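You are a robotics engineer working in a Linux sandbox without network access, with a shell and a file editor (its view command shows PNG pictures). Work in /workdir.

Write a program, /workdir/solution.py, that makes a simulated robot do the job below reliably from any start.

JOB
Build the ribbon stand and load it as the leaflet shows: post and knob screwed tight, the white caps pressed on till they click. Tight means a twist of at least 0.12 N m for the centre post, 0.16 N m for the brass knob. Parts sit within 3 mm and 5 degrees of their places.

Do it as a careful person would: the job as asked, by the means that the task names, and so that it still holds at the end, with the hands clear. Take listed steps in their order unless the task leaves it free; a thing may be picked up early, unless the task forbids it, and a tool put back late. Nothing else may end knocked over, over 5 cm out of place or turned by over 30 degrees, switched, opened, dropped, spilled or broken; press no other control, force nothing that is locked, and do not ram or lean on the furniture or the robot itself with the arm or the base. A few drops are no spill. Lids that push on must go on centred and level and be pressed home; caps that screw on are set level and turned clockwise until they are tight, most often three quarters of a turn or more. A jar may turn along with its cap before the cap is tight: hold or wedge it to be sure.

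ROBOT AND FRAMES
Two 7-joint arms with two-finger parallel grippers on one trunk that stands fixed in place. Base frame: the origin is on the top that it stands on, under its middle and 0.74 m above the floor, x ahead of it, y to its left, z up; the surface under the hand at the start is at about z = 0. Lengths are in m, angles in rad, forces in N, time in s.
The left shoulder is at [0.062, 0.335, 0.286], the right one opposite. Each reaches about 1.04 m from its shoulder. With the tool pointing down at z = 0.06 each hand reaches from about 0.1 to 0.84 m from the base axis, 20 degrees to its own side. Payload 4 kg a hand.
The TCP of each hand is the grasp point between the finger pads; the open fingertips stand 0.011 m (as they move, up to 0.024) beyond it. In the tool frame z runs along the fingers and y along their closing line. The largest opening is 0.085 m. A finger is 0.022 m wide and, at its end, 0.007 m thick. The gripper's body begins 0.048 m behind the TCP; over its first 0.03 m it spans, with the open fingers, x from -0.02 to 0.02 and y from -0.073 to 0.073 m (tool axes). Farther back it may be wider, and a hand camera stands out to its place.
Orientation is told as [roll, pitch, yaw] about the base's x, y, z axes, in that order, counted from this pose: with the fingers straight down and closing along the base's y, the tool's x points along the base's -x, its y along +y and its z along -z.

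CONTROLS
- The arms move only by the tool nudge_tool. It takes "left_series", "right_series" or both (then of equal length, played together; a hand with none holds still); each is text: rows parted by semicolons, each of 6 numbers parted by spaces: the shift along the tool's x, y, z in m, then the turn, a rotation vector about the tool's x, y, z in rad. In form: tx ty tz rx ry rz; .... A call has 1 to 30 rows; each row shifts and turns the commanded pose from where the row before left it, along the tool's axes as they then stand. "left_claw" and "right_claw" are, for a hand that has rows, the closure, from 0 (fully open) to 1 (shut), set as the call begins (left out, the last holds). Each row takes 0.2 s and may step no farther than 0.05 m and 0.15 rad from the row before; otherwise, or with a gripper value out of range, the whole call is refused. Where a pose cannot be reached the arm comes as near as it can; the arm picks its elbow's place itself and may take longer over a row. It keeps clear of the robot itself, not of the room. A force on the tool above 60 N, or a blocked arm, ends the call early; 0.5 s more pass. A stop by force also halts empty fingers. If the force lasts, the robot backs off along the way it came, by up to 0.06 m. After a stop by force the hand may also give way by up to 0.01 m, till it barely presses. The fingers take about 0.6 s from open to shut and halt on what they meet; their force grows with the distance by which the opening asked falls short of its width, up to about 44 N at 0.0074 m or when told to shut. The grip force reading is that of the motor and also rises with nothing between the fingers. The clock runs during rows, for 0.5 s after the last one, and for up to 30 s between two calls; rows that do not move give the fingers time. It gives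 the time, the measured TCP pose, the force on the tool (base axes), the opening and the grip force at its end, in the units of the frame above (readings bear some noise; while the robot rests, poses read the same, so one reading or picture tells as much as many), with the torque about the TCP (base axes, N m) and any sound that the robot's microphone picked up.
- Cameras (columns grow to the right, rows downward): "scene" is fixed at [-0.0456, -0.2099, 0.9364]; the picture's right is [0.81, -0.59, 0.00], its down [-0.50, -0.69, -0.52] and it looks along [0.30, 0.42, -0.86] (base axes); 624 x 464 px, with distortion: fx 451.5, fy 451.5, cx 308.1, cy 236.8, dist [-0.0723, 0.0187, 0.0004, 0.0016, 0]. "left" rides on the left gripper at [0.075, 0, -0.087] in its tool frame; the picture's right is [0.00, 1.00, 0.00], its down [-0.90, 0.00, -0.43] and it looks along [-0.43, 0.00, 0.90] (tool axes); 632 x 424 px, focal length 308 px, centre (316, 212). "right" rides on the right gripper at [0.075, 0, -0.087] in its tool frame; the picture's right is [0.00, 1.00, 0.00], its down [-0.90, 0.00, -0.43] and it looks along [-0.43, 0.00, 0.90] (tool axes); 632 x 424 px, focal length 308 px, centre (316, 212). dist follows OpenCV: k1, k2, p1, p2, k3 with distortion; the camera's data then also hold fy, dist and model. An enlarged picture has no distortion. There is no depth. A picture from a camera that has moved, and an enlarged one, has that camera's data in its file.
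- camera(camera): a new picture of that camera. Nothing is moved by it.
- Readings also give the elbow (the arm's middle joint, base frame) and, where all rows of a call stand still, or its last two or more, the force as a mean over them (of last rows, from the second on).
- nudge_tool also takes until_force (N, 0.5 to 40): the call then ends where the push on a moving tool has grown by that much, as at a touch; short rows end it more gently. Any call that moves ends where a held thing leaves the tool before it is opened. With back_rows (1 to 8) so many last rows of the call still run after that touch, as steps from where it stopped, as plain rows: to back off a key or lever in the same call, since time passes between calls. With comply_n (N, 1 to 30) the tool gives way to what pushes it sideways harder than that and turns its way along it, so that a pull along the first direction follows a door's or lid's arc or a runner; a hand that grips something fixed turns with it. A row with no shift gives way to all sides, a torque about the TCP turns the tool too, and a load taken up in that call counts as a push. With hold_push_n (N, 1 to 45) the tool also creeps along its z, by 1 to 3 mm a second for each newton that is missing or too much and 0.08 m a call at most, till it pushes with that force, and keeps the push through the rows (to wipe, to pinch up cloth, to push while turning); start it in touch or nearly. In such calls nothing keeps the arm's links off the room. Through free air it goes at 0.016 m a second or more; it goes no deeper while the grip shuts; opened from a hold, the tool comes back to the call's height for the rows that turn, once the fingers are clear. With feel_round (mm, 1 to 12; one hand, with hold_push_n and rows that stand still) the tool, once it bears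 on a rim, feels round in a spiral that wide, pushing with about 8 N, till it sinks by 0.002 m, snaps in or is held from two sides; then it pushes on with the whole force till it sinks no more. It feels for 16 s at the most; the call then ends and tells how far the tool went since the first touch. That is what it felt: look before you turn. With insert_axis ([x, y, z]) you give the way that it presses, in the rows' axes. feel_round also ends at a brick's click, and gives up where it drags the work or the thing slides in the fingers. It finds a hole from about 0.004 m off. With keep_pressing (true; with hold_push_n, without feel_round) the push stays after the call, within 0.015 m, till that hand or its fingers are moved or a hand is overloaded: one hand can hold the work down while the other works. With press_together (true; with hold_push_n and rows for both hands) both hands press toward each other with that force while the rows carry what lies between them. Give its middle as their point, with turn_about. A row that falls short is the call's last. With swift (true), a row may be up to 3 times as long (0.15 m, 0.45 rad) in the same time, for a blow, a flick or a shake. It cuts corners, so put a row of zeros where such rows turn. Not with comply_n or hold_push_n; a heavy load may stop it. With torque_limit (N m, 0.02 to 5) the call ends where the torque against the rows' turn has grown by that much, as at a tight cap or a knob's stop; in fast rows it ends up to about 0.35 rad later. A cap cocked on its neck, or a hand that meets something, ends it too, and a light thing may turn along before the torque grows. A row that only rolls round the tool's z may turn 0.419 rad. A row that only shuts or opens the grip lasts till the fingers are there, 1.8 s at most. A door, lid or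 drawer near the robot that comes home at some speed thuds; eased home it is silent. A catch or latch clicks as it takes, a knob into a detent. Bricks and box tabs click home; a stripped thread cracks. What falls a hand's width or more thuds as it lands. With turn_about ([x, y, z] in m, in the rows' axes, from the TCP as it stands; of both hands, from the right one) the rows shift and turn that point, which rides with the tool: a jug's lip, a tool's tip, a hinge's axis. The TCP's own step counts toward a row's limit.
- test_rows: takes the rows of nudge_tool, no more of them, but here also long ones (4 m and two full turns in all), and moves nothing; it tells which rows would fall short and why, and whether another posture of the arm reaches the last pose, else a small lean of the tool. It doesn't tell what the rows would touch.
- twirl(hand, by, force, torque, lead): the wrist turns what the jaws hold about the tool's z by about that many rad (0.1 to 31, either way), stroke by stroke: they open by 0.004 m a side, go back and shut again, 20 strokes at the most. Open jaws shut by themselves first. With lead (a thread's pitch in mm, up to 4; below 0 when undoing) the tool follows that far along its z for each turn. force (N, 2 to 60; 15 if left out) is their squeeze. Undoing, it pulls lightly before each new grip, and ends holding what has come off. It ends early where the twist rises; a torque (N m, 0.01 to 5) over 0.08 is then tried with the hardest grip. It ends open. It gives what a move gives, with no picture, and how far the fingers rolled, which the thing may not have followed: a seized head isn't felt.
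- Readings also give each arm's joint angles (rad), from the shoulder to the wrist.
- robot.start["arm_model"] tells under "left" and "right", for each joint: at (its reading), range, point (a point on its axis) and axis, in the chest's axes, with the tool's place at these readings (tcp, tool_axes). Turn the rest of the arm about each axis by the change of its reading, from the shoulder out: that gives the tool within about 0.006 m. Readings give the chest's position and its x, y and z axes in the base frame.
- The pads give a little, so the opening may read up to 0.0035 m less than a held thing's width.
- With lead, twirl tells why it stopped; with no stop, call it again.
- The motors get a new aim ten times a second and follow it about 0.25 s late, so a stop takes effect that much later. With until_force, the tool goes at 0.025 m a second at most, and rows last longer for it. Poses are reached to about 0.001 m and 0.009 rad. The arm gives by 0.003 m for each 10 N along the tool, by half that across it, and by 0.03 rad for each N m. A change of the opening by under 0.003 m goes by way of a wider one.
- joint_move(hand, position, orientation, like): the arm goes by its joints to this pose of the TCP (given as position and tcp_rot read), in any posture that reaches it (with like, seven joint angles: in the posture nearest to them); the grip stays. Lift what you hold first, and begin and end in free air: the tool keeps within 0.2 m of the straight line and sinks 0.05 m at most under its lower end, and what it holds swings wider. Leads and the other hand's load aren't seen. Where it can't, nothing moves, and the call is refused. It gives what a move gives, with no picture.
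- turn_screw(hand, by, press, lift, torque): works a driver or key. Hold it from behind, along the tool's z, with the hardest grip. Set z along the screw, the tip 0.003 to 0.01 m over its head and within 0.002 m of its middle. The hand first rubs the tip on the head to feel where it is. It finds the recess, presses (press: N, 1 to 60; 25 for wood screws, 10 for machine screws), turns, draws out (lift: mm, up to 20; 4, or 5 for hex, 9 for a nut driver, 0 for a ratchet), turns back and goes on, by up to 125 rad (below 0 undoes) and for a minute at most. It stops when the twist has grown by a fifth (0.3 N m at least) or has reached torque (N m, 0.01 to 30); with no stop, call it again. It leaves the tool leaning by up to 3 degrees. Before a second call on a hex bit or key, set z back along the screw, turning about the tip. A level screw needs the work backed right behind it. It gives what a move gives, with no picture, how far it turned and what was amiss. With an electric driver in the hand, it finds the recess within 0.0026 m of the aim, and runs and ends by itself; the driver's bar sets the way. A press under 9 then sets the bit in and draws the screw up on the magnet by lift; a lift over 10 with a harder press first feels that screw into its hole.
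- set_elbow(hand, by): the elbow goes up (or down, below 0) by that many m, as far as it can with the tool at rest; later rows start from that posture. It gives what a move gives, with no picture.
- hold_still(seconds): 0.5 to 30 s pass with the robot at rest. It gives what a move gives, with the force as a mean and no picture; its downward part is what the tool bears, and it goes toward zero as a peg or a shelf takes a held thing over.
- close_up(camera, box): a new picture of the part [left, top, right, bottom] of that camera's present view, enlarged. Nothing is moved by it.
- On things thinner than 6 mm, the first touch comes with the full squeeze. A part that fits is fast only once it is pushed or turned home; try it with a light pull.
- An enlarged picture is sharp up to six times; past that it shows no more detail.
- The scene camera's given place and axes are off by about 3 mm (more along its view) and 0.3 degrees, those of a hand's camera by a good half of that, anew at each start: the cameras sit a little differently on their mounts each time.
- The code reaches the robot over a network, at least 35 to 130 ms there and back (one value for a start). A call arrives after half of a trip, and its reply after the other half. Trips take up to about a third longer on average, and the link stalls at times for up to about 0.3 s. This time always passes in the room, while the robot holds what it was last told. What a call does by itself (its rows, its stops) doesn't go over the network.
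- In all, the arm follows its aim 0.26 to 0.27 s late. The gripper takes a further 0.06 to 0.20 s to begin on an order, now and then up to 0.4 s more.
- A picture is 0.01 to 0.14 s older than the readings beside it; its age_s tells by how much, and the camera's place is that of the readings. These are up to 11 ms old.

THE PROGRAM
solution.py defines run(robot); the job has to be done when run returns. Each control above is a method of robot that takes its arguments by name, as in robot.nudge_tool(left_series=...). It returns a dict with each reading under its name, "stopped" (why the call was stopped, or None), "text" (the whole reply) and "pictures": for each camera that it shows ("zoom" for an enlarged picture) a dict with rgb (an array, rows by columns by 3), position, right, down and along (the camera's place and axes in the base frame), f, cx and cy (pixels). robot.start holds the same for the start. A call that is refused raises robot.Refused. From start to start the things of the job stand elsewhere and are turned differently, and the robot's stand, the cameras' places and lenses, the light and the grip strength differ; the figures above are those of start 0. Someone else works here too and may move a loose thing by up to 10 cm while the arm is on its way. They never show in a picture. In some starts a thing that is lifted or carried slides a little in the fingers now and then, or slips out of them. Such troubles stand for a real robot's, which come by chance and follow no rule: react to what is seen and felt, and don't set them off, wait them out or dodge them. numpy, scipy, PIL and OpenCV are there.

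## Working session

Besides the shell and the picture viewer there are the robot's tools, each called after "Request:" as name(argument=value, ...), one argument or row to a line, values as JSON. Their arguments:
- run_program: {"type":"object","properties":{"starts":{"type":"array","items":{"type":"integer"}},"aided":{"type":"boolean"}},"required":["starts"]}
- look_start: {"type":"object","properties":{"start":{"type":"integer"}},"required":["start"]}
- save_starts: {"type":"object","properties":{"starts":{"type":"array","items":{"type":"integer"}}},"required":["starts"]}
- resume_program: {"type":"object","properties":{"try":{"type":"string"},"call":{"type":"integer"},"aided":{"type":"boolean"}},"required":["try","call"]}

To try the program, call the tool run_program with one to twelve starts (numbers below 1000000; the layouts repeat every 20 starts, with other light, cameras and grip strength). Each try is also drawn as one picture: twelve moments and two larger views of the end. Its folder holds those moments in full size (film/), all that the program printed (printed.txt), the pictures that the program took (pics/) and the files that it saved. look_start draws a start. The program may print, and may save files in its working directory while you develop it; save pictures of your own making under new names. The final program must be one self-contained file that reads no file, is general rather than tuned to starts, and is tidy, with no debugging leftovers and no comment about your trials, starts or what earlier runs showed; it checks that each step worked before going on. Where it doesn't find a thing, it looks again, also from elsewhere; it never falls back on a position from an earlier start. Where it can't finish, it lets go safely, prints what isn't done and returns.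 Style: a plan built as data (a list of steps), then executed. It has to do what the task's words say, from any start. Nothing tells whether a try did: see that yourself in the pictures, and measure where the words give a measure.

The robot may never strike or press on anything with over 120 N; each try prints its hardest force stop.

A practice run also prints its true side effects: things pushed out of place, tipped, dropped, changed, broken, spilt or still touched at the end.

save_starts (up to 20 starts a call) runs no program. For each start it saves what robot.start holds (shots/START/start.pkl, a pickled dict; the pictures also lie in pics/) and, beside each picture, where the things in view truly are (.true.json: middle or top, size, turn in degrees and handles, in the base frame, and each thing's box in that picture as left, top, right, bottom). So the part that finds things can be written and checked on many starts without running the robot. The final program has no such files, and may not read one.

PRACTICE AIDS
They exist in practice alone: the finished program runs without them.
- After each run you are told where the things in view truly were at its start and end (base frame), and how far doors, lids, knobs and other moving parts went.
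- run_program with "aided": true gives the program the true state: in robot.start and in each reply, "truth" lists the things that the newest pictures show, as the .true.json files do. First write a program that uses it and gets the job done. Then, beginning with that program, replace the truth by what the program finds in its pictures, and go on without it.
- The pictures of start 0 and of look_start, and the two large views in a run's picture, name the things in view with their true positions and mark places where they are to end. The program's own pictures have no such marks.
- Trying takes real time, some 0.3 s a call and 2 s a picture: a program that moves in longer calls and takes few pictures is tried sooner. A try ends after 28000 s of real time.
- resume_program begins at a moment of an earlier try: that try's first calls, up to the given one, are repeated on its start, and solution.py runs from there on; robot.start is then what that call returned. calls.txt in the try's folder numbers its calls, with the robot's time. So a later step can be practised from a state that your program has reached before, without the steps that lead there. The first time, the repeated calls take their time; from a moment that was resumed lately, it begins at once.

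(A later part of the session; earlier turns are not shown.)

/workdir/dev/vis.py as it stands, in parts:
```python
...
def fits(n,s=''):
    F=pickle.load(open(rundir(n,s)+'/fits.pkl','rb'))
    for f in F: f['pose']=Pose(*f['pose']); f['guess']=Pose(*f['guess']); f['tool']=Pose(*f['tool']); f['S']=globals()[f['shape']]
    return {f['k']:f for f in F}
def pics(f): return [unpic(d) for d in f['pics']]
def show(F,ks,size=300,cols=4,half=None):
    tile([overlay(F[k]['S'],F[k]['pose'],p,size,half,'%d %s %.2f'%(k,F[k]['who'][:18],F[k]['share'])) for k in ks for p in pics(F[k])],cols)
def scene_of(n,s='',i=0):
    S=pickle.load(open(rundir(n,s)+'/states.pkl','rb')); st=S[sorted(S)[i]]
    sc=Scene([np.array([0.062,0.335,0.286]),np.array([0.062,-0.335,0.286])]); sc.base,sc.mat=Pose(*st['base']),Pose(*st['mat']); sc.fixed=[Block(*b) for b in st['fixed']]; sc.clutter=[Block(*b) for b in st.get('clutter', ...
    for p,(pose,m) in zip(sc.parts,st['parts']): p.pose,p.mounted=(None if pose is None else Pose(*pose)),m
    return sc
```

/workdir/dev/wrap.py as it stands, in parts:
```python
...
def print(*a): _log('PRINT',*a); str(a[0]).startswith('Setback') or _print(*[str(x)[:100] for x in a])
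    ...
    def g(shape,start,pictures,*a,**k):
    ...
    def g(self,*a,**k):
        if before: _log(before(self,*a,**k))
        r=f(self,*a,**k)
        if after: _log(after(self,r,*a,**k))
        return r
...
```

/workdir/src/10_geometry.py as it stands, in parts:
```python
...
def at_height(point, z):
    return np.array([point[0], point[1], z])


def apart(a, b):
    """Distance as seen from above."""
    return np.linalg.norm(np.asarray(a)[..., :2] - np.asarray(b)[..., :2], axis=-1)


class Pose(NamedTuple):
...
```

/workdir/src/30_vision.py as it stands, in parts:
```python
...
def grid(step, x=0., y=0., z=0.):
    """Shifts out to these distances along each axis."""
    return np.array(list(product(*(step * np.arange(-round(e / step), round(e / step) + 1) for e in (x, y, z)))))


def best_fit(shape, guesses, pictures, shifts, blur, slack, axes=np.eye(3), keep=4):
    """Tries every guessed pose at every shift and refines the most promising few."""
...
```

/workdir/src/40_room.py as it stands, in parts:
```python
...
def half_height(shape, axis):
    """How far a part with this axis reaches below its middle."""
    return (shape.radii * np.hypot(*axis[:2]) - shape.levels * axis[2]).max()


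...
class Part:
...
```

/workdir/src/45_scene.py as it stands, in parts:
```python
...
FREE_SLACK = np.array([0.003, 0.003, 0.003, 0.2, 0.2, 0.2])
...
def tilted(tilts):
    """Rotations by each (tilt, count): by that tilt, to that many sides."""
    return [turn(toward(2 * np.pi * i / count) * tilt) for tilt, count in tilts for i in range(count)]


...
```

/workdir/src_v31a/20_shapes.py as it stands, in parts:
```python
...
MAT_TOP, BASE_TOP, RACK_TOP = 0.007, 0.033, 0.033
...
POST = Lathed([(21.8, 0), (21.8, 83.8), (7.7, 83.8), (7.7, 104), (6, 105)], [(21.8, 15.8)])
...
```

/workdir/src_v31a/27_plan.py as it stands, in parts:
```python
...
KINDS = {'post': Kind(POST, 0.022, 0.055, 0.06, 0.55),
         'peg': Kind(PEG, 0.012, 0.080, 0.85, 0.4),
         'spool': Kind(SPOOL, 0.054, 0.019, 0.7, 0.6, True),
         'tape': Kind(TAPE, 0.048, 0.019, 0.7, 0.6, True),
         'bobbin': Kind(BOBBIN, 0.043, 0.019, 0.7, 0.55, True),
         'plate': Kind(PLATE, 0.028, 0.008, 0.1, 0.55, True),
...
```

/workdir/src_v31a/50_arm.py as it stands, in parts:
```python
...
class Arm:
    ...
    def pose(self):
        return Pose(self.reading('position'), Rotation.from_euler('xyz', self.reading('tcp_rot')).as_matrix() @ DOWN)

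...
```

Request:
run_program(
  starts=[81,86,89,83],
  aided=true,
)

```text
start 81: the program ran to its end; ended at 556 s after 318 calls; force stops 0; side effects: stand post is still touched; picture: runs/046_start81/film.png
truly, at the start (base frame, m): stand peg middle [0.42, 0.57, 0.076], turned -90.0 degrees; stand peg middle [0.42, 0.52, 0.076], turned -90.0 degrees; stand peg middle [0.42, 0.47, 0.076], turned -90.0 degrees; ribbon spool middle [0.393, 0.098, 0.02], turned -153.0 degrees; ribbon spool middle [0.2, -0.071, 0.02], turned -30.0 degrees; ribbon spool middle [0.406, -0.016, 0.02], turned 40.0 degrees; tape roll middle [0.443, -0.194, 0.013], turned 119.0 degrees; tape roll middle [0.175, 0.293, 0.017], turned -33.0 degrees; tape roll middle [0.563, -0.073, 0.013], turned -113.0 degrees; twine bobbin middle [0.091, 0.087, 0.013], turned -115.0 degrees; twine bobbin middle [0.158, 0.014, 0.013], turned 32.0 degrees; twine bobbin middle [0.285, -0.001, 0.02], turned 100.0 degrees; top plate middle [0.289, 0.532, 0.027], turned -80.0 degrees; centre post middle [0.42, 0.415, 0.066], turned -90.0 degrees; peg cap middle [0.111, 0.482, 0.01], turned -160.0 degrees; peg cap middle [0.296, 0.075, 0.017], turned -169.0 degrees
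truly, at the end (base frame, m): stand peg middle [0.421, 0.569, 0.076], turned -90.0 degrees; stand peg middle [0.287, 0.298, 0.076], turned -97.0 degrees; stand peg middle [0.287, 0.201, 0.076], turned -86.0 degrees; ribbon spool middle [0.393, 0.098, 0.02], turned -153.0 degrees; ribbon spool middle [0.2, -0.071, 0.02], turned -30.0 degrees; ribbon spool middle [0.406, -0.016, 0.02], turned 40.0 degrees; tape roll middle [0.443, -0.194, 0.013], turned 119.0 degrees; tape roll middle [0.175, 0.293, 0.017], turned -33.0 degrees; tape roll middle [0.563, -0.073, 0.013], turned -113.0 degrees; twine bobbin middle [0.091, 0.087, 0.013], turned -115.0 degrees; twine bobbin middle [0.158, 0.014, 0.013], turned 32.0 degrees; twine bobbin middle [0.285, -0.001, 0.02], turned 100.0 degrees; top plate middle [0.289, 0.533, 0.027], turned -79.0 degrees; centre post middle [0.33, -0.068, 0.075], turned 171.0 degrees; peg cap middle [0.111, 0.482, 0.01], turned -160.0 degrees; peg cap middle [0.296, 0.075, 0.017], turned -169.0 degrees

start 86: the program ran to its end; ended at 774 s after 384 calls; force stops 0; side effects: none; picture: runs/046_start86/film.png
truly, at the start (base frame, m): stand peg middle [0.42, 0.57, 0.076], turned -90.0 degrees; stand peg middle [0.42, 0.52, 0.076], turned -90.0 degrees; stand peg middle [0.42, 0.47, 0.076], turned -90.0 degrees; ribbon spool middle [0.396, 0.019, 0.02], turned -118.0 degrees; ribbon spool middle [0.354, -0.154, 0.017], turned 26.0 degrees; ribbon spool middle [0.151, 0.132, 0.013], turned 163.0 degrees; tape roll middle [0.473, -0.128, 0.018], turned -100.0 degrees; tape roll middle [0.237, -0.093, 0.02], turned 160.0 degrees; tape roll middle [0.562, 0.003, 0.013], turned -128.0 degrees; twine bobbin middle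 [0.377, 0.103, 0.02], turned 51.0 degrees; twine bobbin middle [0.351, -0.074, 0.02], turned -33.0 degrees; twine bobbin middle [0.255, 0.09, 0.02], turned 142.0 degrees; top plate middle [0.289, 0.532, 0.027], turned -80.0 degrees; centre post middle [0.42, 0.415, 0.066], turned -90.0 degrees; peg cap middle [0.439, 0.156, 0.017], turned -88.0 degrees; peg cap middle [0.13, 0.405, 0.01], turned 169.0 degrees
truly, at the end (base frame, m): stand peg middle [0.287, 0.298, 0.076], turned -171.0 degrees; stand peg middle [0.283, 0.383, 0.013], turned 51.0 degrees; stand peg middle [0.287, 0.201, 0.076], turned -104.0 degrees; ribbon spool middle [0.396, 0.019, 0.02], turned -118.0 degrees; ribbon spool middle [0.354, -0.154, 0.017], turned 26.0 degrees; ribbon spool middle [0.151, 0.132, 0.013], turned 163.0 degrees; tape roll middle [0.473, -0.128, 0.018], turned -100.0 degrees; tape roll middle [0.237, -0.093, 0.02], turned 160.0 degrees; tape roll middle [0.562, 0.003, 0.013], turned -128.0 degrees; twine bobbin middle [0.377, 0.103, 0.02], turned 51.0 degrees; twine bobbin middle [0.351, -0.074, 0.02], turned -33.0 degrees; twine bobbin middle [0.255, 0.09, 0.02], turned 142.0 degrees; top plate middle [0.289, 0.532, 0.027], turned -80.0 degrees; centre post middle [0.38, 0.337, 0.036], turned -64.0 degrees; peg cap middle [0.439, 0.156, 0.017], turned -88.0 degrees; peg cap middle [0.13, 0.405, 0.01], turned 169.0 degrees

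start 89: the program ran to its end; ended at 593 s after 325 calls; force stops 0; side effects: stand post is still touched; picture: runs/046_start89/film.png
truly, at the start (base frame, m): stand peg middle [0.42, 0.47, 0.076], turned -90.0 degrees; stand peg middle [0.42, 0.42, 0.076], turned -90.0 degrees; stand peg middle [0.42, 0.37, 0.076], turned -90.0 degrees; ribbon spool middle [0.33, -0.092, 0.02], turned -90.0 degrees; ribbon spool middle [0.443, -0.177, 0.02], turned -139.0 degrees; ribbon spool middle [0.452, 0.171, 0.02], turned -90.0 degrees; tape roll middle [0.33, -0.008, 0.02], turned -90.0 degrees; tape roll middle [0.458, -0.273, 0.013], turned -150.0 degrees; twine bobbin middle [0.095, -0.173, 0.013], turned 123.0 degrees; twine bobbin middle [0.35, -0.173, 0.02], turned 13.0 degrees; twine bobbin middle [0.438, -0.038, 0.02], turned -46.0 degrees; top plate middle [0.289, 0.432, 0.027], turned -80.0 degrees; centre post middle [0.42, 0.315, 0.066], turned -90.0 degrees; peg cap middle [0.529, 0.39, 0.01], turned -54.0 degrees; brass knob middle [0.135, 0.422, 0.012], turned 165.0 degrees; peg block middle [0.42, 0.392, 0.02], turned -90.0 degrees
truly, at the end (base frame, m): stand peg middle [0.287, 0.198, 0.076], turned -135.0 degrees; stand peg middle [0.341, 0.368, 0.02], turned -143.0 degrees; stand peg middle [0.287, 0.101, 0.076], turned -74.0 degrees; ribbon spool middle [0.33, -0.092, 0.02], turned -90.0 degrees; ribbon spool middle [0.443, -0.177, 0.02], turned -139.0 degrees; ribbon spool middle [0.454, 0.171, 0.02], turned -90.0 degrees; tape roll middle [0.216, -0.018, 0.02], turned -99.0 degrees; tape roll middle [0.33, -0.008, 0.02], turned -90.0 degrees; tape roll middle [0.458, -0.273, 0.013], turned -150.0 degrees;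 twine bobbin middle [0.095, -0.173, 0.013], turned 123.0 degrees; twine bobbin middle [0.35, -0.173, 0.02], turned 13.0 degrees; twine bobbin middle [0.438, -0.038, 0.02], turned -46.0 degrees; top plate middle [0.289, 0.432, 0.027], turned -80.0 degrees; centre post middle [0.252, -0.169, 0.076], turned 177.0 degrees; peg cap middle [0.529, 0.39, 0.01], turned -54.0 degrees; peg cap middle [0.108, 0.243, 0.01], turned 168.0 degrees

start 83: the program ran to its end; ended at 602 s after 342 calls; force stops 0; side effects: stand post is still touched; picture: runs/046_start83/film.png
truly, at the start (base frame, m): stand peg middle [0.42, 0.27, 0.076], turned -90.0 degrees; stand peg middle [0.42, 0.22, 0.076], turned -90.0 degrees; stand peg middle [0.42, 0.17, 0.076], turned -90.0 degrees; ribbon spool middle [0.405, -0.423, 0.02], turned -23.0 degrees; ribbon spool middle [0.431, -0.22, 0.02], turned -31.0 degrees; tape roll middle [0.178, -0.034, 0.017], turned -174.0 degrees; tape roll middle [0.316, -0.303, 0.02], turned -35.0 degrees; twine bobbin middle [0.437, -0.326, 0.02], turned -174.0 degrees; twine bobbin middle [0.345, -0.197, 0.02], turned -65.0 degrees; twine bobbin middle [0.589, -0.299, 0.013], turned 100.0 degrees; top plate middle [0.289, 0.232, 0.027], turned -80.0 degrees; centre post middle [0.42, 0.115, 0.066], turned -90.0 degrees; peg cap middle [0.318, 0.081, 0.017], turned 2.0 degrees; peg cap middle [0.53, 0.248, 0.01], turned -103.0 degrees; peg cap middle [0.368, 0.363, 0.01], turned -114.0 degrees; peg block middle [0.42, 0.192, 0.02], turned -90.0 degrees
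truly, at the end (base frame, m): stand peg middle [0.42, 0.27, 0.076], turned -90.0 degrees; stand peg middle [0.287, -0.001, 0.076], turned 155.0 degrees; stand peg middle [0.287, -0.098, 0.076], turned -112.0 degrees; ribbon spool middle [0.255, -0.495, 0.013], turned -21.0 degrees; ribbon spool middle [0.405, -0.423, 0.02], turned -23.0 degrees; ribbon spool middle [0.431, -0.22, 0.02], turned -31.0 degrees; tape roll middle [0.137, -0.145, 0.013], turned 127.0 degrees; tape roll middle [0.178, -0.034, 0.017], turned -174.0 degrees; tape roll middle [0.316, -0.303, 0.02], turned -35.0 degrees; twine bobbin middle [0.437, -0.326, 0.02], turned -174.0 degrees; twine bobbin middle [0.345, -0.197, 0.02], turned -65.0 degrees; top plate middle [0.289, 0.232, 0.027], turned -80.0 degrees; centre post middle [0.33, 0.151, 0.074], turned -85.0 degrees; peg cap middle [0.304, 0.087, 0.017], turned -1.0 degrees; peg cap middle [0.53, 0.248, 0.01], turned -103.0 degrees; peg cap middle [0.368, 0.363, 0.01], turned -114.0 degrees
```

```bash
cd /workdir; for d in runs/046*; do echo $d; grep "PRINT\|===\|END\| grasp\|inspect ->\|Error" $d/log.txt | cut -c1-120; done; diff <(cut -d' ' -f1-5,8- tmp/kin_all.txt) <(cut -d' ' -f1-5,8- tmp/kin_30.txt); wc -l tmp/kin_all.txt
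```

```text
runs/046_start81
  59  121.1 === ('slide_home', 'wood', 'peg', 'green', 0.0, -0.02, 0.0, ())  cpu 23 real 158
  66  145.1    inspect -> [0.4208 0.4699 0.0765] ax[ 0.002 -0.003  1.   ] clarity 1.07
  66  145.1  grasp left cost 0.07 [0.4208 0.4698 0.1106] h-1.19 l0.00 held [-0.0001  0.      0.0341] slant 0.00 put None
  81  169.1 PRINT Setback: the wood peg slipped out of the fingers.
  97  195.7    inspect -> [0.4269 0.4353 0.0952] ax[ 0.003 -0.004 -1.   ] clarity 0.35
 103  202.2    inspect -> [0.3444 0.313  0.0961] ax[ 0. -0.  1.] clarity 1.24
 103  202.2  grasp left cost 0.01 [0.3444 0.313  0.1302] h-1.05 l0.00 held [-0.      0.      0.0341] slant 0.00 put None
 128  236.2    inspect -> [0.2879 0.2011 0.0768] ax[-0.002  0.     1.   ] clarity 1.13
 128  236.2 === ('slide_home', 'wood', 'peg', 'blue', 0.0, -0.02, 0.0, ())  cpu 38 real 305
 135  245.9    inspect -> [0.4209 0.5195 0.0768] ax[-0.004 -0.006  1.   ] clarity 0.97
 135  245.9  grasp left cost 0.03 [0.4209 0.5194 0.1109] h-1.07 l0.00 held [-0.0001 -0.      0.0341] slant 0.00 put None
 148  265.9 PRINT Setback: the wood peg slipped out of the fingers.
 165  299.7    inspect -> [0.3415 0.4614 0.0197] ax[-0.585  0.806  0.096] clarity 1.17
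 165  299.7  grasp left cost 2.36 [0.3168 0.4955 0.0364] h-0.94 l0.65 held [ 0.0235 -0.      0.0388] slant -0.82 put Non
 197  350.8    inspect -> [0.2874 0.298  0.0765] ax[0.    0.001 1.   ] clarity 1.14
 197  350.8 === ('screw_on', 'brown', 'post', 'middle', 0.012, 0.0, 0.15, (0.44,))  cpu 57 real 454
 203  356.6    inspect -> [0.4211 0.4144 0.066 ] ax[-0.002  0.     1.   ] clarity 1.04
 203  356.6  grasp left cost 0.05 [0.4211 0.4144 0.0855] h-0.43 l0.00 held [ 0.     -0.      0.0194] slant -0.00 put Non
 215  373.2 PRINT Setback: the brown post slipped out of the fingers.
 233  409.0    inspect -> [0.3172 0.3662 0.018 ] ax[-0.934  0.357 -0.014] clarity 0.95
 233  409.0  grasp left cost 9.16 [0.3004 0.3758 0.0343] h-0.37 l-0.20 held [0.022  0.     0.0121] slant -1.78 put 1.570
 237  417.2 PRINT Setback: the brown post is no longer where it was seen.
 250  433.1    inspect -> [0.3139 0.3547 0.0162] ax[ 0.998  0.018 -0.053] clarity 0.00
 259  457.1    inspect -> [0.3063 0.4241 0.0181] ax[-0.758 -0.653 -0.001] clarity 0.97
 259  457.1  grasp left cost 7.30 [0.3069 0.4247 0.0347] h0.71 l-0.20 held [0.0024 0.     0.0164] slant -1.77 put 1.5707
 284  500.6    inspect -> [ 0.3322 -0.0701  0.018 ] ax[ 1.    -0.002 -0.006] clarity 0.99
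 284  500.6  grasp left cost 5.35 [ 0.3467 -0.0702  0.0337] h3.14 l0.79 held [-0.0009  0.      0.0214] slant -0.79 put 0
 310  542.3    inspect -> [ 0.3319 -0.069   0.0591] ax[ 0.001 -0.002  1.   ] clarity 1.15
 310  542.3  grasp left cost 0.09 [ 0.3319 -0.069   0.0785] h-2.37 l0.00 held [-0.      0.      0.0194] slant 0.00 put N
 318  555.9 END cpu 101 real 702 mem 255
runs/046_start83
  63  148.1 === ('slide_home', 'wood', 'peg', 'green', 0.0, -0.02, 0.0, ())  cpu 21 real 164
  70  168.7    inspect -> [0.4202 0.1706 0.0766] ax[ 0.002 -0.004  1.   ] clarity 0.97
  70  168.7  grasp left cost 0.04 [0.4202 0.1705 0.1107] h-1.85 l0.00 held [-0.0001  0.      0.0341] slant 0.00 put None
  83  189.9 PRINT Setback: the wood peg slipped out of the fingers.
  99  216.9    inspect -> [0.4589 0.163  0.0148] ax[-0.004  1.    -0.011] clarity 0.00
 105  228.8    inspect -> [0.4483 0.1963 0.0494] ax[-0.012  0.998  0.056] clarity 0.00
 111  240.2    inspect -> [0.3807 0.093  0.0706] ax[0.001 0.001 1.   ] clarity 1.27
 111  240.2  grasp left cost 0.04 [0.3807 0.093  0.1047] h-2.29 l0.00 held [0.     0.     0.0341] slant -0.00 put None
 137  277.8    inspect -> [ 0.2869 -0.0978  0.0765] ax[-0.     0.002  1.   ] clarity 1.14
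 137  277.8 === ('slide_home', 'wood', 'peg', 'blue', 0.0, -0.02, 0.0, ())  cpu 43 real 334
 143  284.8    inspect -> [0.4199 0.2205 0.077 ] ax[ 0.003 -0.003  1.   ] clarity 0.95
 143  284.8  grasp left cost 0.04 [0.42   0.2205 0.1111] h-1.81 l0.00 held [-0.      0.      0.0341] slant 0.00 put None
 156  306.6 PRINT Setback: the wood peg slipped out of the fingers.
 172  339.1    inspect -> [0.3752 0.1127 0.0138] ax[-0.095  0.995  0.001] clarity 1.16
 172  339.1  grasp left cost 7.80 [0.3802 0.06   0.0329] h-1.48 l0.00 held [-0.053   0.      0.0191] slant -1.57 put 1.5
 195  377.2    inspect -> [ 0.2532 -0.2132  0.0142] ax[ 0.862  0.507 -0.022] clarity 0.90
 195  377.2  grasp left cost 2.58 [ 0.2782 -0.1985  0.0338] h-2.61 l0.79 held [0.0067 0.     0.0344] slant -0.81 put Non
 247  444.9    inspect -> [ 0.2872 -0.0013  0.0767] ax[0.    0.002 1.   ] clarity 1.15
 247  444.9 === ('screw_on', 'brown', 'post', 'middle', 0.012, 0.0, 0.15, (0.44,))  cpu 68 real 544
 253  451.6    inspect -> [0.4201 0.1159 0.0653] ax[0.001 0.001 1.   ] clarity 1.05
 253  451.6  grasp left cost 0.05 [0.4201 0.1159 0.0847] h-2.01 l0.00 held [0.     0.     0.0194] slant -0.00 put None
 265  470.4 PRINT Setback: the brown post slipped out of the fingers.
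 281  499.4    inspect -> [0.3403 0.1123 0.0181] ax[ 0.455  0.89  -0.013] clarity 0.97
 281  499.4  grasp left cost 6.90 [0.3415 0.1145 0.0349] h-2.04 l0.00 held [0.0025 0.     0.0169] slant -1.58 put 1.5707
 306  540.7    inspect -> [ 0.2506 -0.2089  0.0179] ax[ 0.866  0.499 -0.003] clarity 1.03
 306  540.7  grasp left cost 5.62 [ 0.2631 -0.2017  0.0337] h-2.62 l0.79 held [-0.001   0.      0.0214] slant -0.79 put 
 334  588.8    inspect -> [0.3302 0.151  0.0597] ax[0.001 0.    1.   ] clarity 1.13
 334  588.8  grasp left cost 0.06 [0.3302 0.151  0.0792] h-2.10 l0.00 held [0.     0.     0.0194] slant -0.00 put None
 342  601.4 END cpu 88 real 710 mem 251
runs/046_start86
  59  121.6 === ('slide_home', 'wood', 'peg', 'green', 0.0, -0.02, 0.0, ())  cpu 23 real 156
  66  144.0    inspect -> [0.42   0.4698 0.0768] ax[-0.001  0.002  1.   ] clarity 1.03
  66  144.0  grasp left cost 0.07 [0.4199 0.4698 0.1109] h-1.03 l0.00 held [0.     0.     0.0341] slant -0.00 put None
  79  167.5 PRINT Setback: the wood peg slipped out of the fingers.
  95  195.7    inspect -> [0.3585 0.3481 0.0706] ax[-0.002 -0.004  1.   ] clarity 1.19
  95  195.7  grasp left cost 0.00 [0.3585 0.3481 0.1047] h-0.42 l0.00 held [-0.     -0.      0.0341] slant -0.00 put Non
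 120  232.5    inspect -> [0.2868 0.2017 0.0764] ax[0.    0.001 1.   ] clarity 1.13
 120  232.5 === ('slide_home', 'wood', 'peg', 'blue', 0.0, -0.02, 0.0, ())  cpu 39 real 304
 127  241.0    inspect -> [0.4197 0.52   0.0771] ax[-0.001 -0.002  1.   ] clarity 0.99
 127  241.0  grasp left cost 0.06 [0.4197 0.52   0.1112] h-0.92 l0.00 held [-0.     -0.      0.0341] slant 0.00 put None
 140  261.9 PRINT Setback: the wood peg slipped out of the fingers.
 157  297.0    inspect -> [0.3134 0.426  0.0136] ax[-0.602  0.799 -0.001] clarity 1.15
 157  297.0  grasp left cost 4.19 [0.2844 0.4594 0.0338] h2.22 l-0.79 held [-0.0169  0.      0.0455] slant 0.79 put None
 186  342.9    inspect -> [0.2838 0.2994 0.0771] ax[0.019 0.019 1.   ] clarity 0.12
 186  342.9 PRINT Setback: the wood peg is not seen in its place.
 197  353.9    inspect -> [0.2851 0.2868 0.0761] ax[0.017 0.014 1.   ] clarity 0.13
 206  373.6    inspect -> [0.2827 0.3925 0.0126] ax[-0.885  0.465  0.01 ] clarity 1.10
 206  373.6  grasp left cost 5.19 [0.248  0.4176 0.0338] h2.13 l-0.79 held [-0.0161  0.0029  0.0461] slant 0.77 put None
 216  389.5 PRINT Setback: the wood peg slipped out of the fingers.
 231  411.5    inspect -> [0.4192 0.5693 0.0767] ax[0.001 0.002 1.   ] clarity 1.02
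 231  411.5  grasp left cost 0.06 [0.4193 0.5693 0.1108] h2.05 l0.00 held [-0.     -0.      0.0341] slant 0.00 put None
 257  448.3    inspect -> [0.2866 0.2981 0.076 ] ax[-0.002  0.     1.   ] clarity 1.10
 257  448.3 === ('screw_on', 'brown', 'post', 'middle', 0.012, 0.0, 0.15, (0.44,))  cpu 77 real 585
 263  455.2    inspect -> [0.4194 0.4144 0.0657] ax[0.    0.001 1.   ] clarity 1.02
 263  455.2  grasp left cost 0.06 [0.4194 0.4144 0.0851] h1.69 l0.00 held [-0.     -0.      0.0194] slant 0.00 put None
 275  473.0 PRINT Setback: the brown post slipped out of the fingers.
 295  511.7    inspect -> [0.3896 0.3333 0.0276] ax[-0.193 -0.96   0.203] clarity 0.39
 305  532.8    inspect -> [0.2871 0.3731 0.0179] ax[-0.775  0.629  0.061] clarity 0.36
 314  560.0    inspect -> [0.4679 0.4642 0.0531] ax[-0.023  0.994 -0.11 ] clarity 0.00
 320  571.1    inspect -> [0.4684 0.4783 0.0483] ax[-0.011 -1.    -0.018] clarity 0.00
 329  602.2    inspect -> [0.4422 0.4323 0.0479] ax[ 0.008  1.    -0.02 ] clarity 0.00
 347  677.5    inspect -> [0.4168 0.749  0.0194] ax[-0.992 -0.03  -0.12 ] clarity 0.00
 353  687.1    inspect -> [0.4511 0.4962 0.0196] ax[-0.006  1.    -0.027] clarity 0.00
 359  697.6    inspect -> [0.4434 0.4883 0.0434] ax[0.009 1.    0.024] clarity 0.33
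 368  724.5    inspect -> [0.262  0.456  0.0576] ax[-0.055 -0.296 -0.954] clarity 0.23
 381  760.9    inspect -> [0.3456 0.2297 0.047 ] ax[ 0.274  0.948 -0.163] clarity 0.22
 384  773.8 END cpu 259 real 1032 mem 296
runs/046_start89
  59  117.6 === ('slide_home', 'wood', 'peg', 'green', 0.0, -0.02, 0.0, ())  cpu 23 real 151
  67  143.5    inspect -> [0.4198 0.3697 0.0765] ax[0.002 0.001 1.   ] clarity 1.04
  67  143.5  grasp left cost 0.05 [0.4198 0.3697 0.1106] h-1.23 l0.00 held [0.     0.     0.0341] slant -0.00 put None
  80  164.3 PRINT Setback: the wood peg slipped out of the fingers.
  96  194.2    inspect -> [0.3549 0.2433 0.0705] ax[-0.001 -0.     1.   ] clarity 1.34
  96  194.2  grasp left cost 0.00 [0.3549 0.2433 0.1046] h-0.65 l0.00 held [ 0.     -0.      0.0341] slant -0.00 put Non
 122  229.9    inspect -> [0.2862 0.101  0.0766] ax[0.    0.002 1.   ] clarity 1.01
 122  229.9 === ('slide_home', 'wood', 'peg', 'blue', 0.0, -0.02, 0.0, ())  cpu 41 real 299
 128  237.3    inspect -> [0.4195 0.4201 0.0766] ax[-0.003 -0.007  1.   ] clarity 0.92
 128  237.3  grasp left cost 0.04 [0.4194 0.42   0.1107] h-1.15 l0.00 held [-0.0001 -0.      0.0341] slant 0.01 put None
 142  259.5 PRINT Setback: the wood peg slipped out of the fingers.
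 159  296.7    inspect -> [0.3426 0.3694 0.011 ] ax[-0.565  0.816  0.123] clarity 0.89
 159  296.7  grasp left cost 2.44 [0.3271 0.3918 0.0348] h2.18 l-0.65 held [-0.0073  0.      0.0354] slant 0.80 put None
 164  306.8 PRINT Setback: the wood peg is no longer where it was seen.
 177  327.6    inspect -> [0.4201 0.4696 0.0761] ax[ 0.003 -0.     1.   ] clarity 1.04
 177  327.6  grasp left cost 0.08 [0.4201 0.4696 0.1102] h1.74 l0.00 held [ 0.     -0.      0.0341] slant -0.00 put None
 205  366.7    inspect -> [0.2867 0.1977 0.0752] ax[-0.    -0.001  1.   ] clarity 1.15
 205  366.7 === ('screw_on', 'brown', 'post', 'middle', 0.012, 0.0, 0.15, (0.44,))  cpu 64 real 472
 211  373.4    inspect -> [0.4188 0.3147 0.065 ] ax[ 0. -0.  1.] clarity 1.05
 211  373.4  grasp left cost 0.09 [0.4188 0.3147 0.0844] h1.04 l0.00 held [ 0.     -0.      0.0194] slant -0.00 put None
 224  393.4 PRINT Setback: the brown post slipped out of the fingers.
 243  438.4    inspect -> [0.4113 0.12   0.0267] ax[-0.162 -0.937 -0.308] clarity 0.87
 243  438.4  grasp left cost 10.57 [0.4181 0.1597 0.0572] h0.88 l0.00 held [-0.0395  0.0033  0.0323] slant -1.93 put 1.5
 252  462.7 PRINT Setback: the fingers did not close squarely on the brown post.
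 268  484.4    inspect -> [0.4102 0.1183 0.027 ] ax[-0.251 -0.913 -0.321] clarity 0.86
 268  484.4  grasp left cost 9.36 [0.4208 0.157  0.0578] h1.30 l0.00 held [-0.0402  0.      0.0308] slant -1.90 put 1.57
 292  532.6    inspect -> [ 0.2495 -0.1695  0.0177] ax[ 1.     0.007 -0.005] clarity 1.05
 292  532.6  grasp left cost 4.75 [ 0.264  -0.1695  0.0337] h-3.13 l0.79 held [-0.001   0.      0.0215] slant -0.79 put 
 317  579.6    inspect -> [ 0.2509 -0.1695  0.0589] ax[-0.    -0.002  1.   ] clarity 1.06
 317  579.6  grasp left cost 0.12 [ 0.2509 -0.1695  0.0784] h0.31 l0.00 held [ 0.     -0.      0.0194] slant -0.00 put N
 325  592.5 END cpu 112 real 757 mem 257
20 tmp/kin_all.txt
```

```bash
cd /workdir && cp -r src src_v31b; awk '$1>=157 && $1<=218' runs/046_start86/log.txt | grep -v "REFUSED\|genexpr\|inspect<\|outlined" | cut -c1-170; cat > tmp/t1.py <<'E'
exec(open('/workdir/dev/vis.py').read())
F=fits(46,86)
ks=[k for k,f in F.items() if f['step'] and f['step'][3]=='blue' and (f['who'].startswith('check_grip') or f['who'].startswith('pick_up'))][:4]
kp=[k for k,f in F.items() if f['shape']=='POST' and f['who'].startswith('inspect') and apart(f['pose'].p,(0.38,0.337))<0.03][:1]
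show(F,ks+kp,330,3)
sc=scene_of(46,86,2); part=Part('',KINDS['post'],'brown'); P=pics(F[kp[0]]); g=F[kp[0]]['guess']; print(g)
for slopes in ((0,0.2,-0.2),(0,0.2,-0.2,0.4,-0.4)):
    G=[Pose(at_height(g.p,fl+half_height(POST,R[:,2])),R) for fl in (MAT_TOP,) for R in tilted([(np.pi/2+s,90) for s in slopes])]
    f=best_fit(POST,G,P,grid(0.004,0.045,0.045),0.002,FREE_SLACK,keep=12); print(f.pose.p,f.pose.R[:,2],f.share)
E
python tmp/t1.py
```

```text
 157  297.0    inspect -> [0.3134 0.426  0.0136] ax[-0.602  0.799 -0.001] clarity 1.15
 157  297.0  grasp left cost 4.19 [0.2844 0.4594 0.0338] h2.22 l-0.79 held [-0.0169  0.      0.0455] slant 0.79 put None
 158  300.7     fingers 0.023 -> 0.0237 0.0 N F[-0.2 -0.4  0.5] [0.3312 0.4955 0.1769]
 160  305.2     travel l [0.2842 0.459  0.054 ] h2.22 l-0.79 q3 0.0 q7 -0.1 err [-0.2 -0.4 -0.7]
 160  305.2     travel l [0.2842 0.459  0.054 ] h2.22 l-0.79 q3 0.0 q7 -0.1 err [-0.2 -0.4 -0.7]
 162  306.4   fit 189 pick_up<fetch PEG [0.3127 0.4266 0.0136] ax[-0.602  0.799 -0.001] share 0.25 sup 0.000 d [-0.7  0.6  0. ] true-fit [ 1.3 -0.6 -0.6]
 163  308.1    lower [0.0173 5.     0.004 ] -> False [0.2839 0.4595 0.0379] F[-0.4 -0.2 -0.7] foot None
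 164  308.9     settle err [ 0.4  0.3 -0.2] rot [ 0. -2. -0.]
 165  309.9     fingers 0.000 -> 0.0119 37.9 N F[-0.1  0.6  1.5] [0.2845 0.4593 0.034 ]
 170  321.9     travel l [0.2889 0.278  0.1598] h1.69 l0.78 q3 -0.0 q7 -2.8 err [-0.2 -0.2 -0.1]
 172  323.1   fit 190 check_base<engage BASE [0.3149 0.2493 0.033 ] ax[0. 0. 1.] share 0.51 sup 0.079 d [ 0.4 -0.6  0. ] 
 172  323.1  held was [-0.0166  0.      0.0455] ax[ 0.708 -0.    -0.706] w 0.0119
 174  324.4   fit 191 check_grip<g PEG [0.2847 0.2986 0.1157] ax[0.009 0.009 1.   ] share 0.15 sup -0.010 d [-1.4  0.3 -0.1] true-fit [ 2.3  0.4 -0.7]
 174  324.4  held now [-0.0227  0.0002  0.0605] ax[ 0.579 -0.004 -0.815]
 175  326.6     travel l [0.2846 0.2812 0.1788] h1.43 l0.62 q3 0.0 q7 -2.6 err [ 0.  -0.7  0.3]
 176  327.6     settle err [ 0.3  0.1 -0.2] rot [ 1. -4.  0.]
 177  331.1    lower [0.0297 3.    ] -> True [0.2846 0.2814 0.1432] F[ 0.4 -0.3  0.5] foot [0.2871 0.2978 0.0178]
 178  332.6     fingers 0.023 -> 0.0227 0.0 N F[-0.3  0.8 -0.1] [0.2846 0.2814 0.1432]
 181  338.8     fingers 0.085 -> 0.0853 0.1 N F[ 0.1  0.1 -0.1] [0.2161 0.2975 0.2039]
 181  338.8     travel l [0.2161 0.2975 0.2039] h1.44 l0.01 q3 0.0 q7 -1.6 err [ 0.  -0.4 -0.1]
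 184  341.8     travel l [0.3489 0.2292 0.204 ] h1.44 l0.00 q3 -0.1 q7 -1.8 err [ 0.7 -0.3  0. ]
 186  342.9    inspect -> [0.2838 0.2994 0.0771] ax[0.019 0.019 1.   ] clarity 0.12
 186  342.9 PRINT Setback: the wood peg is not seen in its place.
 189  347.3     travel l [0.3823 0.2312 0.2331] h1.44 l0.00 q3 -0.0 q7 -1.7 err [-0.4  0.6  0.1]
 191  348.4   fit 196 check_base<carry_out BASE [0.3149 0.2498 0.033 ] ax[0. 0. 1.] share 0.70 sup 0.786 d [0.2 0.1 0. ] 
 192  349.7     travel l [0.3489 0.2293 0.2108] h1.44 l0.00 q3 -0.1 q7 -1.8 err [ 0.7 -0.2 -0.2]
 195  352.7     travel l [0.2156 0.2975 0.2113] h1.44 l-0.00 q3 -0.0 q7 -1.6 err [-0.5 -0.2  0.3]
 197  353.9    inspect -> [0.2851 0.2868 0.0761] ax[0.017 0.014 1.   ] clarity 0.13
 198  355.0     travel l [0.2163 0.2974 0.2203] h1.44 l0.00 q3 -0.0 q7 -1.6 err [ 0.2 -0.3  0.3]
 201  369.4     travel l [0.2129 0.3919 0.1797] h1.44 l-0.00 q3 0.0 q7 -1.0 err [ 0.5 -0.2 -0.2]
 204  372.5     travel l [0.3328 0.3419 0.1799] h0.92 l-0.00 q3 0.0 q7 -0.9 err [ 0.3 -0.2 -0. ]
 206  373.6    inspect -> [0.2827 0.3925 0.0126] ax[-0.885  0.465  0.01 ] clarity 1.10
 206  373.6  grasp left cost 5.19 [0.248  0.4176 0.0338] h2.13 l-0.79 held [-0.0161  0.0029  0.0461] slant 0.77 put None
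 207  377.6     fingers 0.023 -> 0.0230 0.1 N F[ 0.2 -0.1 -0.2] [0.3325 0.3421 0.1799]
 210  383.5     travel l [0.2478 0.4175 0.0535] h2.13 l-0.79 q3 -0.0 q7 0.0 err [-0.2 -0.1 -0.5]
 210  383.5     travel l [0.2478 0.4175 0.0535] h2.13 l-0.79 q3 -0.0 q7 0.0 err [-0.2 -0.1 -0.5]
 212  384.7   fit 282 pick_up<fetch PEG [0.2822 0.3918 0.0126] ax[-0.881  0.474  0.01 ] share 0.48 sup 0.043 d [-0.5 -0.6  0. ] true-fit [0.8 1.2 0.4]
 213  386.3    lower [0.017 5.    0.004] -> False [0.248  0.4173 0.0366] F[0.5 0.4 0.1] foot None
 214  387.1     settle err [0.  0.3 0.5] rot [-1.  4. -3.]
 215  388.3     fingers 0.000 -> 0.0121 38.1 N F[0.3 0.9 3.4] [0.248  0.4181 0.0352]
 216  389.5 STOPPED nudge_tool stopped in row 3 (left hand): the held thing left the tool; the commanded pose is now the measured one
 216  389.5 PRINT Setback: the wood peg slipped out of the fingers.
 218  392.0     fingers 0.011 -> 0.0106 0.1 N F[ 0.1  0.3 -0.8] [0.2482 0.4177 0.054 ]
Pose(p=array([0.3892, 0.3371, 0.0255]), R=array([[ 0.9929, -0.075 , -0.0923],
       [-0.0984, -0.0822, -0.9917],
       [ 0.0668,  0.9938, -0.089 ]]))
[0.3846 0.334  0.0292] [-0.2728 -0.9143  0.2993] 0.34472464473883163
[0.3796 0.3368 0.0369] [-0.2268 -0.8949  0.3843] 0.5611704363152494
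```

```bash
cd /workdir && grep -n "def tile" -A8 dev/util.py
```

```text
21:def tile(ims,cols,out='/workdir/tmp/m.png'):
22-    H=max(i.shape[0] for i in ims);W=max(i.shape[1] for i in ims)
23-    M=np.zeros(((len(ims)+cols-1)//cols*H,cols*W,3),np.uint8)
24-    for k,i in enumerate(ims): M[k//cols*H:k//cols*H+i.shape[0],k%cols*W:k%cols*W+i.shape[1]]=i
25-    cv2.imwrite(out,M[...,::-1])
26-def tri(obs):
27-    A=np.zeros((3,3));b=np.zeros(3)
28-    for p,(u,v) in obs:
29-        d=p['along']+((u-p['cx'])*p['right']+(v-p['cy'])*p['down'])/p['f']; d/=np.linalg.norm(d)
```

View /workdir/tmp/m.png

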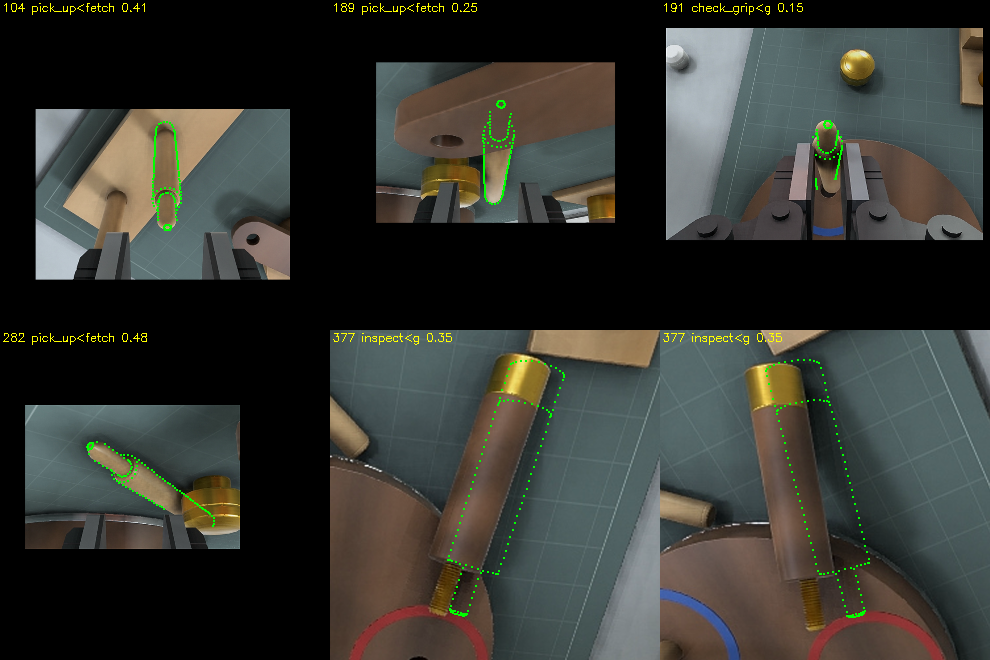

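```bash
cd /workdir && awk '$1==174' runs/046_start86/log.txt | cut -c1-190; echo; awk '$1>=195 && $1<=243' runs/046_start83/log.txt | grep "check_grip\|lower\|held\|fingers" | cut -c1-190
```

```text
 174  324.4   fit 191 check_grip<g PEG [0.2847 0.2986 0.1157] ax[0.009 0.009 1.   ] share 0.15 sup -0.010 d [-1.4  0.3 -0.1] true-fit [ 2.3  0.4 -0.7]
 174  324.4   fit 192 <genexpr><check_grip PEG [0.2854 0.3045 0.1009] ax[ 0.02  -0.163  0.986] share 0.32 sup 0.007 d [-3.5 29.2 11.3] true-fit [ 1.6 -5.5 14.1]
 174  324.4   fit 193 <genexpr><check_grip PEG [0.2829 0.3234 0.0817] ax[ 0.047 -0.33   0.943] share 0.32 sup 0.007 d [-6.  48.  -7.9] 
 174  324.4  held now [-0.0227  0.0002  0.0605] ax[ 0.579 -0.004 -0.815]

 195  377.2  grasp left cost 2.58 [ 0.2782 -0.1985  0.0338] h-2.61 l0.79 held [0.0067 0.     0.0344] slant -0.81 put None
 196  380.4     fingers 0.023 -> 0.0228 0.0 N F[-0.3  0.2  0. ] [ 0.3372 -0.2399  0.1489]
 201  387.5    lower [0.0194 5.     0.004 ] -> False [ 0.2776 -0.1986  0.0375] F[ 0.4 -0.2  0.4] foot None
 203  389.8     fingers 0.000 -> 0.0119 31.1 N F[-0.4  0.2  1. ] [ 0.2787 -0.1984  0.0334]
 211  401.4  held was [0.0073 0.     0.0345] ax[-0.723 -0.    -0.691] w 0.0119
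 213  402.7   fit 202 check_grip<g PEG [ 0.2878 -0.0003  0.1162] ax[ 0.009 -0.006  1.   ] share 0.26 sup 0.003 d [1.4 0.6 0.1] true-fit [-0.8  0.3 -0.2]
 213  402.7   fit 203 <genexpr><check_grip PEG [0.2943 0.0045 0.1095] ax[-0.42  -0.25   0.872] share 0.32 sup 0.015 d [-1.1  0.2  7.5] true-fit [-7.3 -4.5  6.5]
 213  402.7   fit 204 <genexpr><check_grip PEG [0.3224 0.0205 0.0873] ax[-0.358 -0.211  0.91 ] share 0.36 sup 0.027 d [ 27.1  16.1 -14.7] 
 213  402.7  held now [ 0.0071 -0.      0.0347] ax[-0.724 -0.002 -0.69 ]
 215  406.3    lower [0.0303 3.    ] -> True [ 0.2691 -0.0109  0.1253] F[ 0.2 -0.1  0.2] foot [ 0.2865 -0.0004  0.0332]
 218  409.6    lower [0.0301 3.    ] -> True [ 0.2695 -0.0119  0.1252] F[-0.5 -0.4  0.1] foot [ 0.2869 -0.0014  0.0331]
 221  412.9    lower [0.0299 3.    ] -> True [ 0.27   -0.0105  0.1252] F[-0.3 -0.5  0.7] foot [0.2875 0.0001 0.0332]
 225  415.8  held was [ 0.0071 -0.      0.0347] ax[-0.724 -0.002 -0.69 ] w 0.0117
 227  417.2   fit 206 check_grip<g PEG [ 0.2887 -0.0002  0.1103] ax[ 0.001 -0.005  1.   ] share 0.33 sup 0.019 d [1.5 0.7 0.3] true-fit [-0.7  0.2 -0.3]
 227  417.2   fit 207 <genexpr><check_grip PEG [0.292  0.0022 0.1102] ax[-0.143 -0.096  0.985] share 0.34 sup 0.026 d [-4.1 -2.  14.3] true-fit [-4.  -2.2 -0.2]
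 227  417.2   fit 208 <genexpr><check_grip PEG [0.316  0.0166 0.073 ] ax[-0.25  -0.164  0.954] share 0.38 sup 0.035 d [ 19.8  12.3 -22.8] 
 227  417.2  held now [ 0.0071 -0.      0.0348] ax[-0.723 -0.001 -0.691]
 229  420.7    lower [0.0302 3.    ] -> True [ 0.2681 -0.0121  0.1252] F[ 0.1 -0.5  0.5] foot [ 0.2856 -0.0016  0.0331]
 232  424.1    lower [0.0298 3.    ] -> True [ 0.2705 -0.0114  0.1253] F[0.1 0.2 1. ] foot [ 0.288  -0.0009  0.0332]
 236  430.9    lower [0.0297 3.    ] -> True [ 0.2697 -0.0129  0.1053] F[0.2 0.2 0.2] foot [ 0.2872 -0.0024  0.0132]
 237  432.1     fingers 0.023 -> 0.0228 0.0 N F[-0.4  0.1  0.2] [ 0.2697 -0.0129  0.1053]
 242  440.4     fingers 0.085 -> 0.0853 0.0 N F[ 0.5 -0.3  0.5] [ 0.3308 -0.056   0.204 ]
```

```bash
cd /workdir && ls && cat dev/build.sh && wc -l src/* && grep -n "def resting_poses" -A45 src/45*
```

```text
dev
final_v27.py
final_v28.py
final_v29.py
final_v30.py
pics
runs
shots
solution.py
src
src_v23
src_v24
src_v25
src_v26
src_v27
src_v28
src_v29
src_v30
src_v31a
src_v31b
start0
tmp
#!/bin/bash
# build.sh [final] [extra python line]
cd /workdir
if [ "$1" = final ]; then cat src/*.py > solution.py; else cat src/*.py dev/wrap.py > solution.py; [ -n "$1" ] && echo "$1" >> solution.py; fi
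python -c "compile(open('/workdir/solution.py').read(),'s','exec')" && wc -l solution.py
   19 src/00_head.py
   80 src/10_geometry.py
  118 src/20_shapes.py
   43 src/25_hand.py
   63 src/27_plan.py
  213 src/30_vision.py
  107 src/40_room.py
  188 src/45_scene.py
  219 src/50_arm.py
  110 src/55_grasp.py
  259 src/60_finder.py
  217 src/65_handler.py
  186 src/70_job.py
 1822 total
118:    def resting_poses(self, part, place):
119-        """The ways in which the part could lie at this place."""
120-        floors = sorted({floor_under(place + 0.015 * UP + aside, self.ground()) for aside in grid(0.012, 0.012, 0.012)})
121-        if part.shape is PLATE:
122-            on_stand = (0.12, 0.139) if apart(place, self.base.p) < 0.04 else ()
123-            return [pose for z in {0.023, *floors, *on_stand}
124-                    for pose in turned(at_height(place, z + 0.004), np.arange(0, 2.1, 0.07))]
125-        tilts = [(0., 1), (0.25, 4)]
126-        if part.is_long:
127-            tilts += [(np.pi / 2 + slope, 90) for slope in (0, 0.2, -0.2)]
128-        else:
129-            tilts += [(np.pi / 2, 28)] + [(0.97, 20)] * (part.shape is KNOB)
130-        tilts += [] if part.kind.reversible else [(np.pi, 1), (np.pi - 0.3, 4), (0.5, 6)]
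131-        return [Pose(at_height(place, floor + half_height(part.shape, R[:, 2])), R)
132-                for floor in floors for R in tilted(tilts)]
133-
134-    def leads(self, part, picture, area):
135-        """For each place in the picture where the part may be, the likeliest first, the poses that it may have."""
136-        if part.colour in ('brown', 'wood'):        # like the base and the rack, so its outline has to tell
137-            return ([pose] + [guess for guess in self.resting_poses(part, pose.p) if guess.stands == pose.stands]
138-                    for pose in self.outlined(part, picture, area))
139-        places = self.sightings([TopView(picture)], part.colour, part.shape.radius)
140-        return (self.resting_poses(part, place) for place in places)
141-
142-    def outlined(self, part, picture, area):
143-        """Poses round this area at which the picture shows both the part's colour and its outline, the best first."""
144-        for other in self.parts:
145-            if other.is_long and other.pose is not None:
146-                picture.hide(other.balls(other.pose)[:, :3])
147-        tint = picture.tint(part.colour)
148-        shifts, rough = grid(0.003, 0.018, 0.018), []
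149-        for spot in area + grid(0.039, 0.16, 0.16):
150-            for guess in self.resting_poses(part, spot) if distances(spot, [self.table]).item() < 0 else ():
151-                tinted = shifts[sample(tint, picture.pixels(part.core(guess) + shifts[:, None])).mean(1) > 0.5]
152-                if len(tinted):
153-                    support = Outline(part.shape, guess, picture).support(tinted, 0.0015)
154-                    rough.append((support.max(), guess.shifted(tinted[support.argmax()])))
155-        poses = [pose for _, pose in sorted(rough, key=lambda entry: -entry[0])]
156-        upright = [pose for pose in poses[60:] if abs(pose.R[2, 2]) > 0.99]
157-        fits = [refined(part.shape, pose, [picture], FREE_SLACK, 0.003) for pose in poses[:60] + upright[:20]]
158-        fits.sort(key=lambda fit: -fit.support - 0.02 * fit.pose.stands)    # from above, little shows of what stands
159-        return [fit.pose for fit in fits if fit.support > WORTH_A_LOOK]
160-
161-    def find_parts(self, pictures, views):
162-        """Rough places for the parts that have none, the largest first."""
163-        for part in sorted(self.parts, key=lambda p: -p.shape.radius):
```

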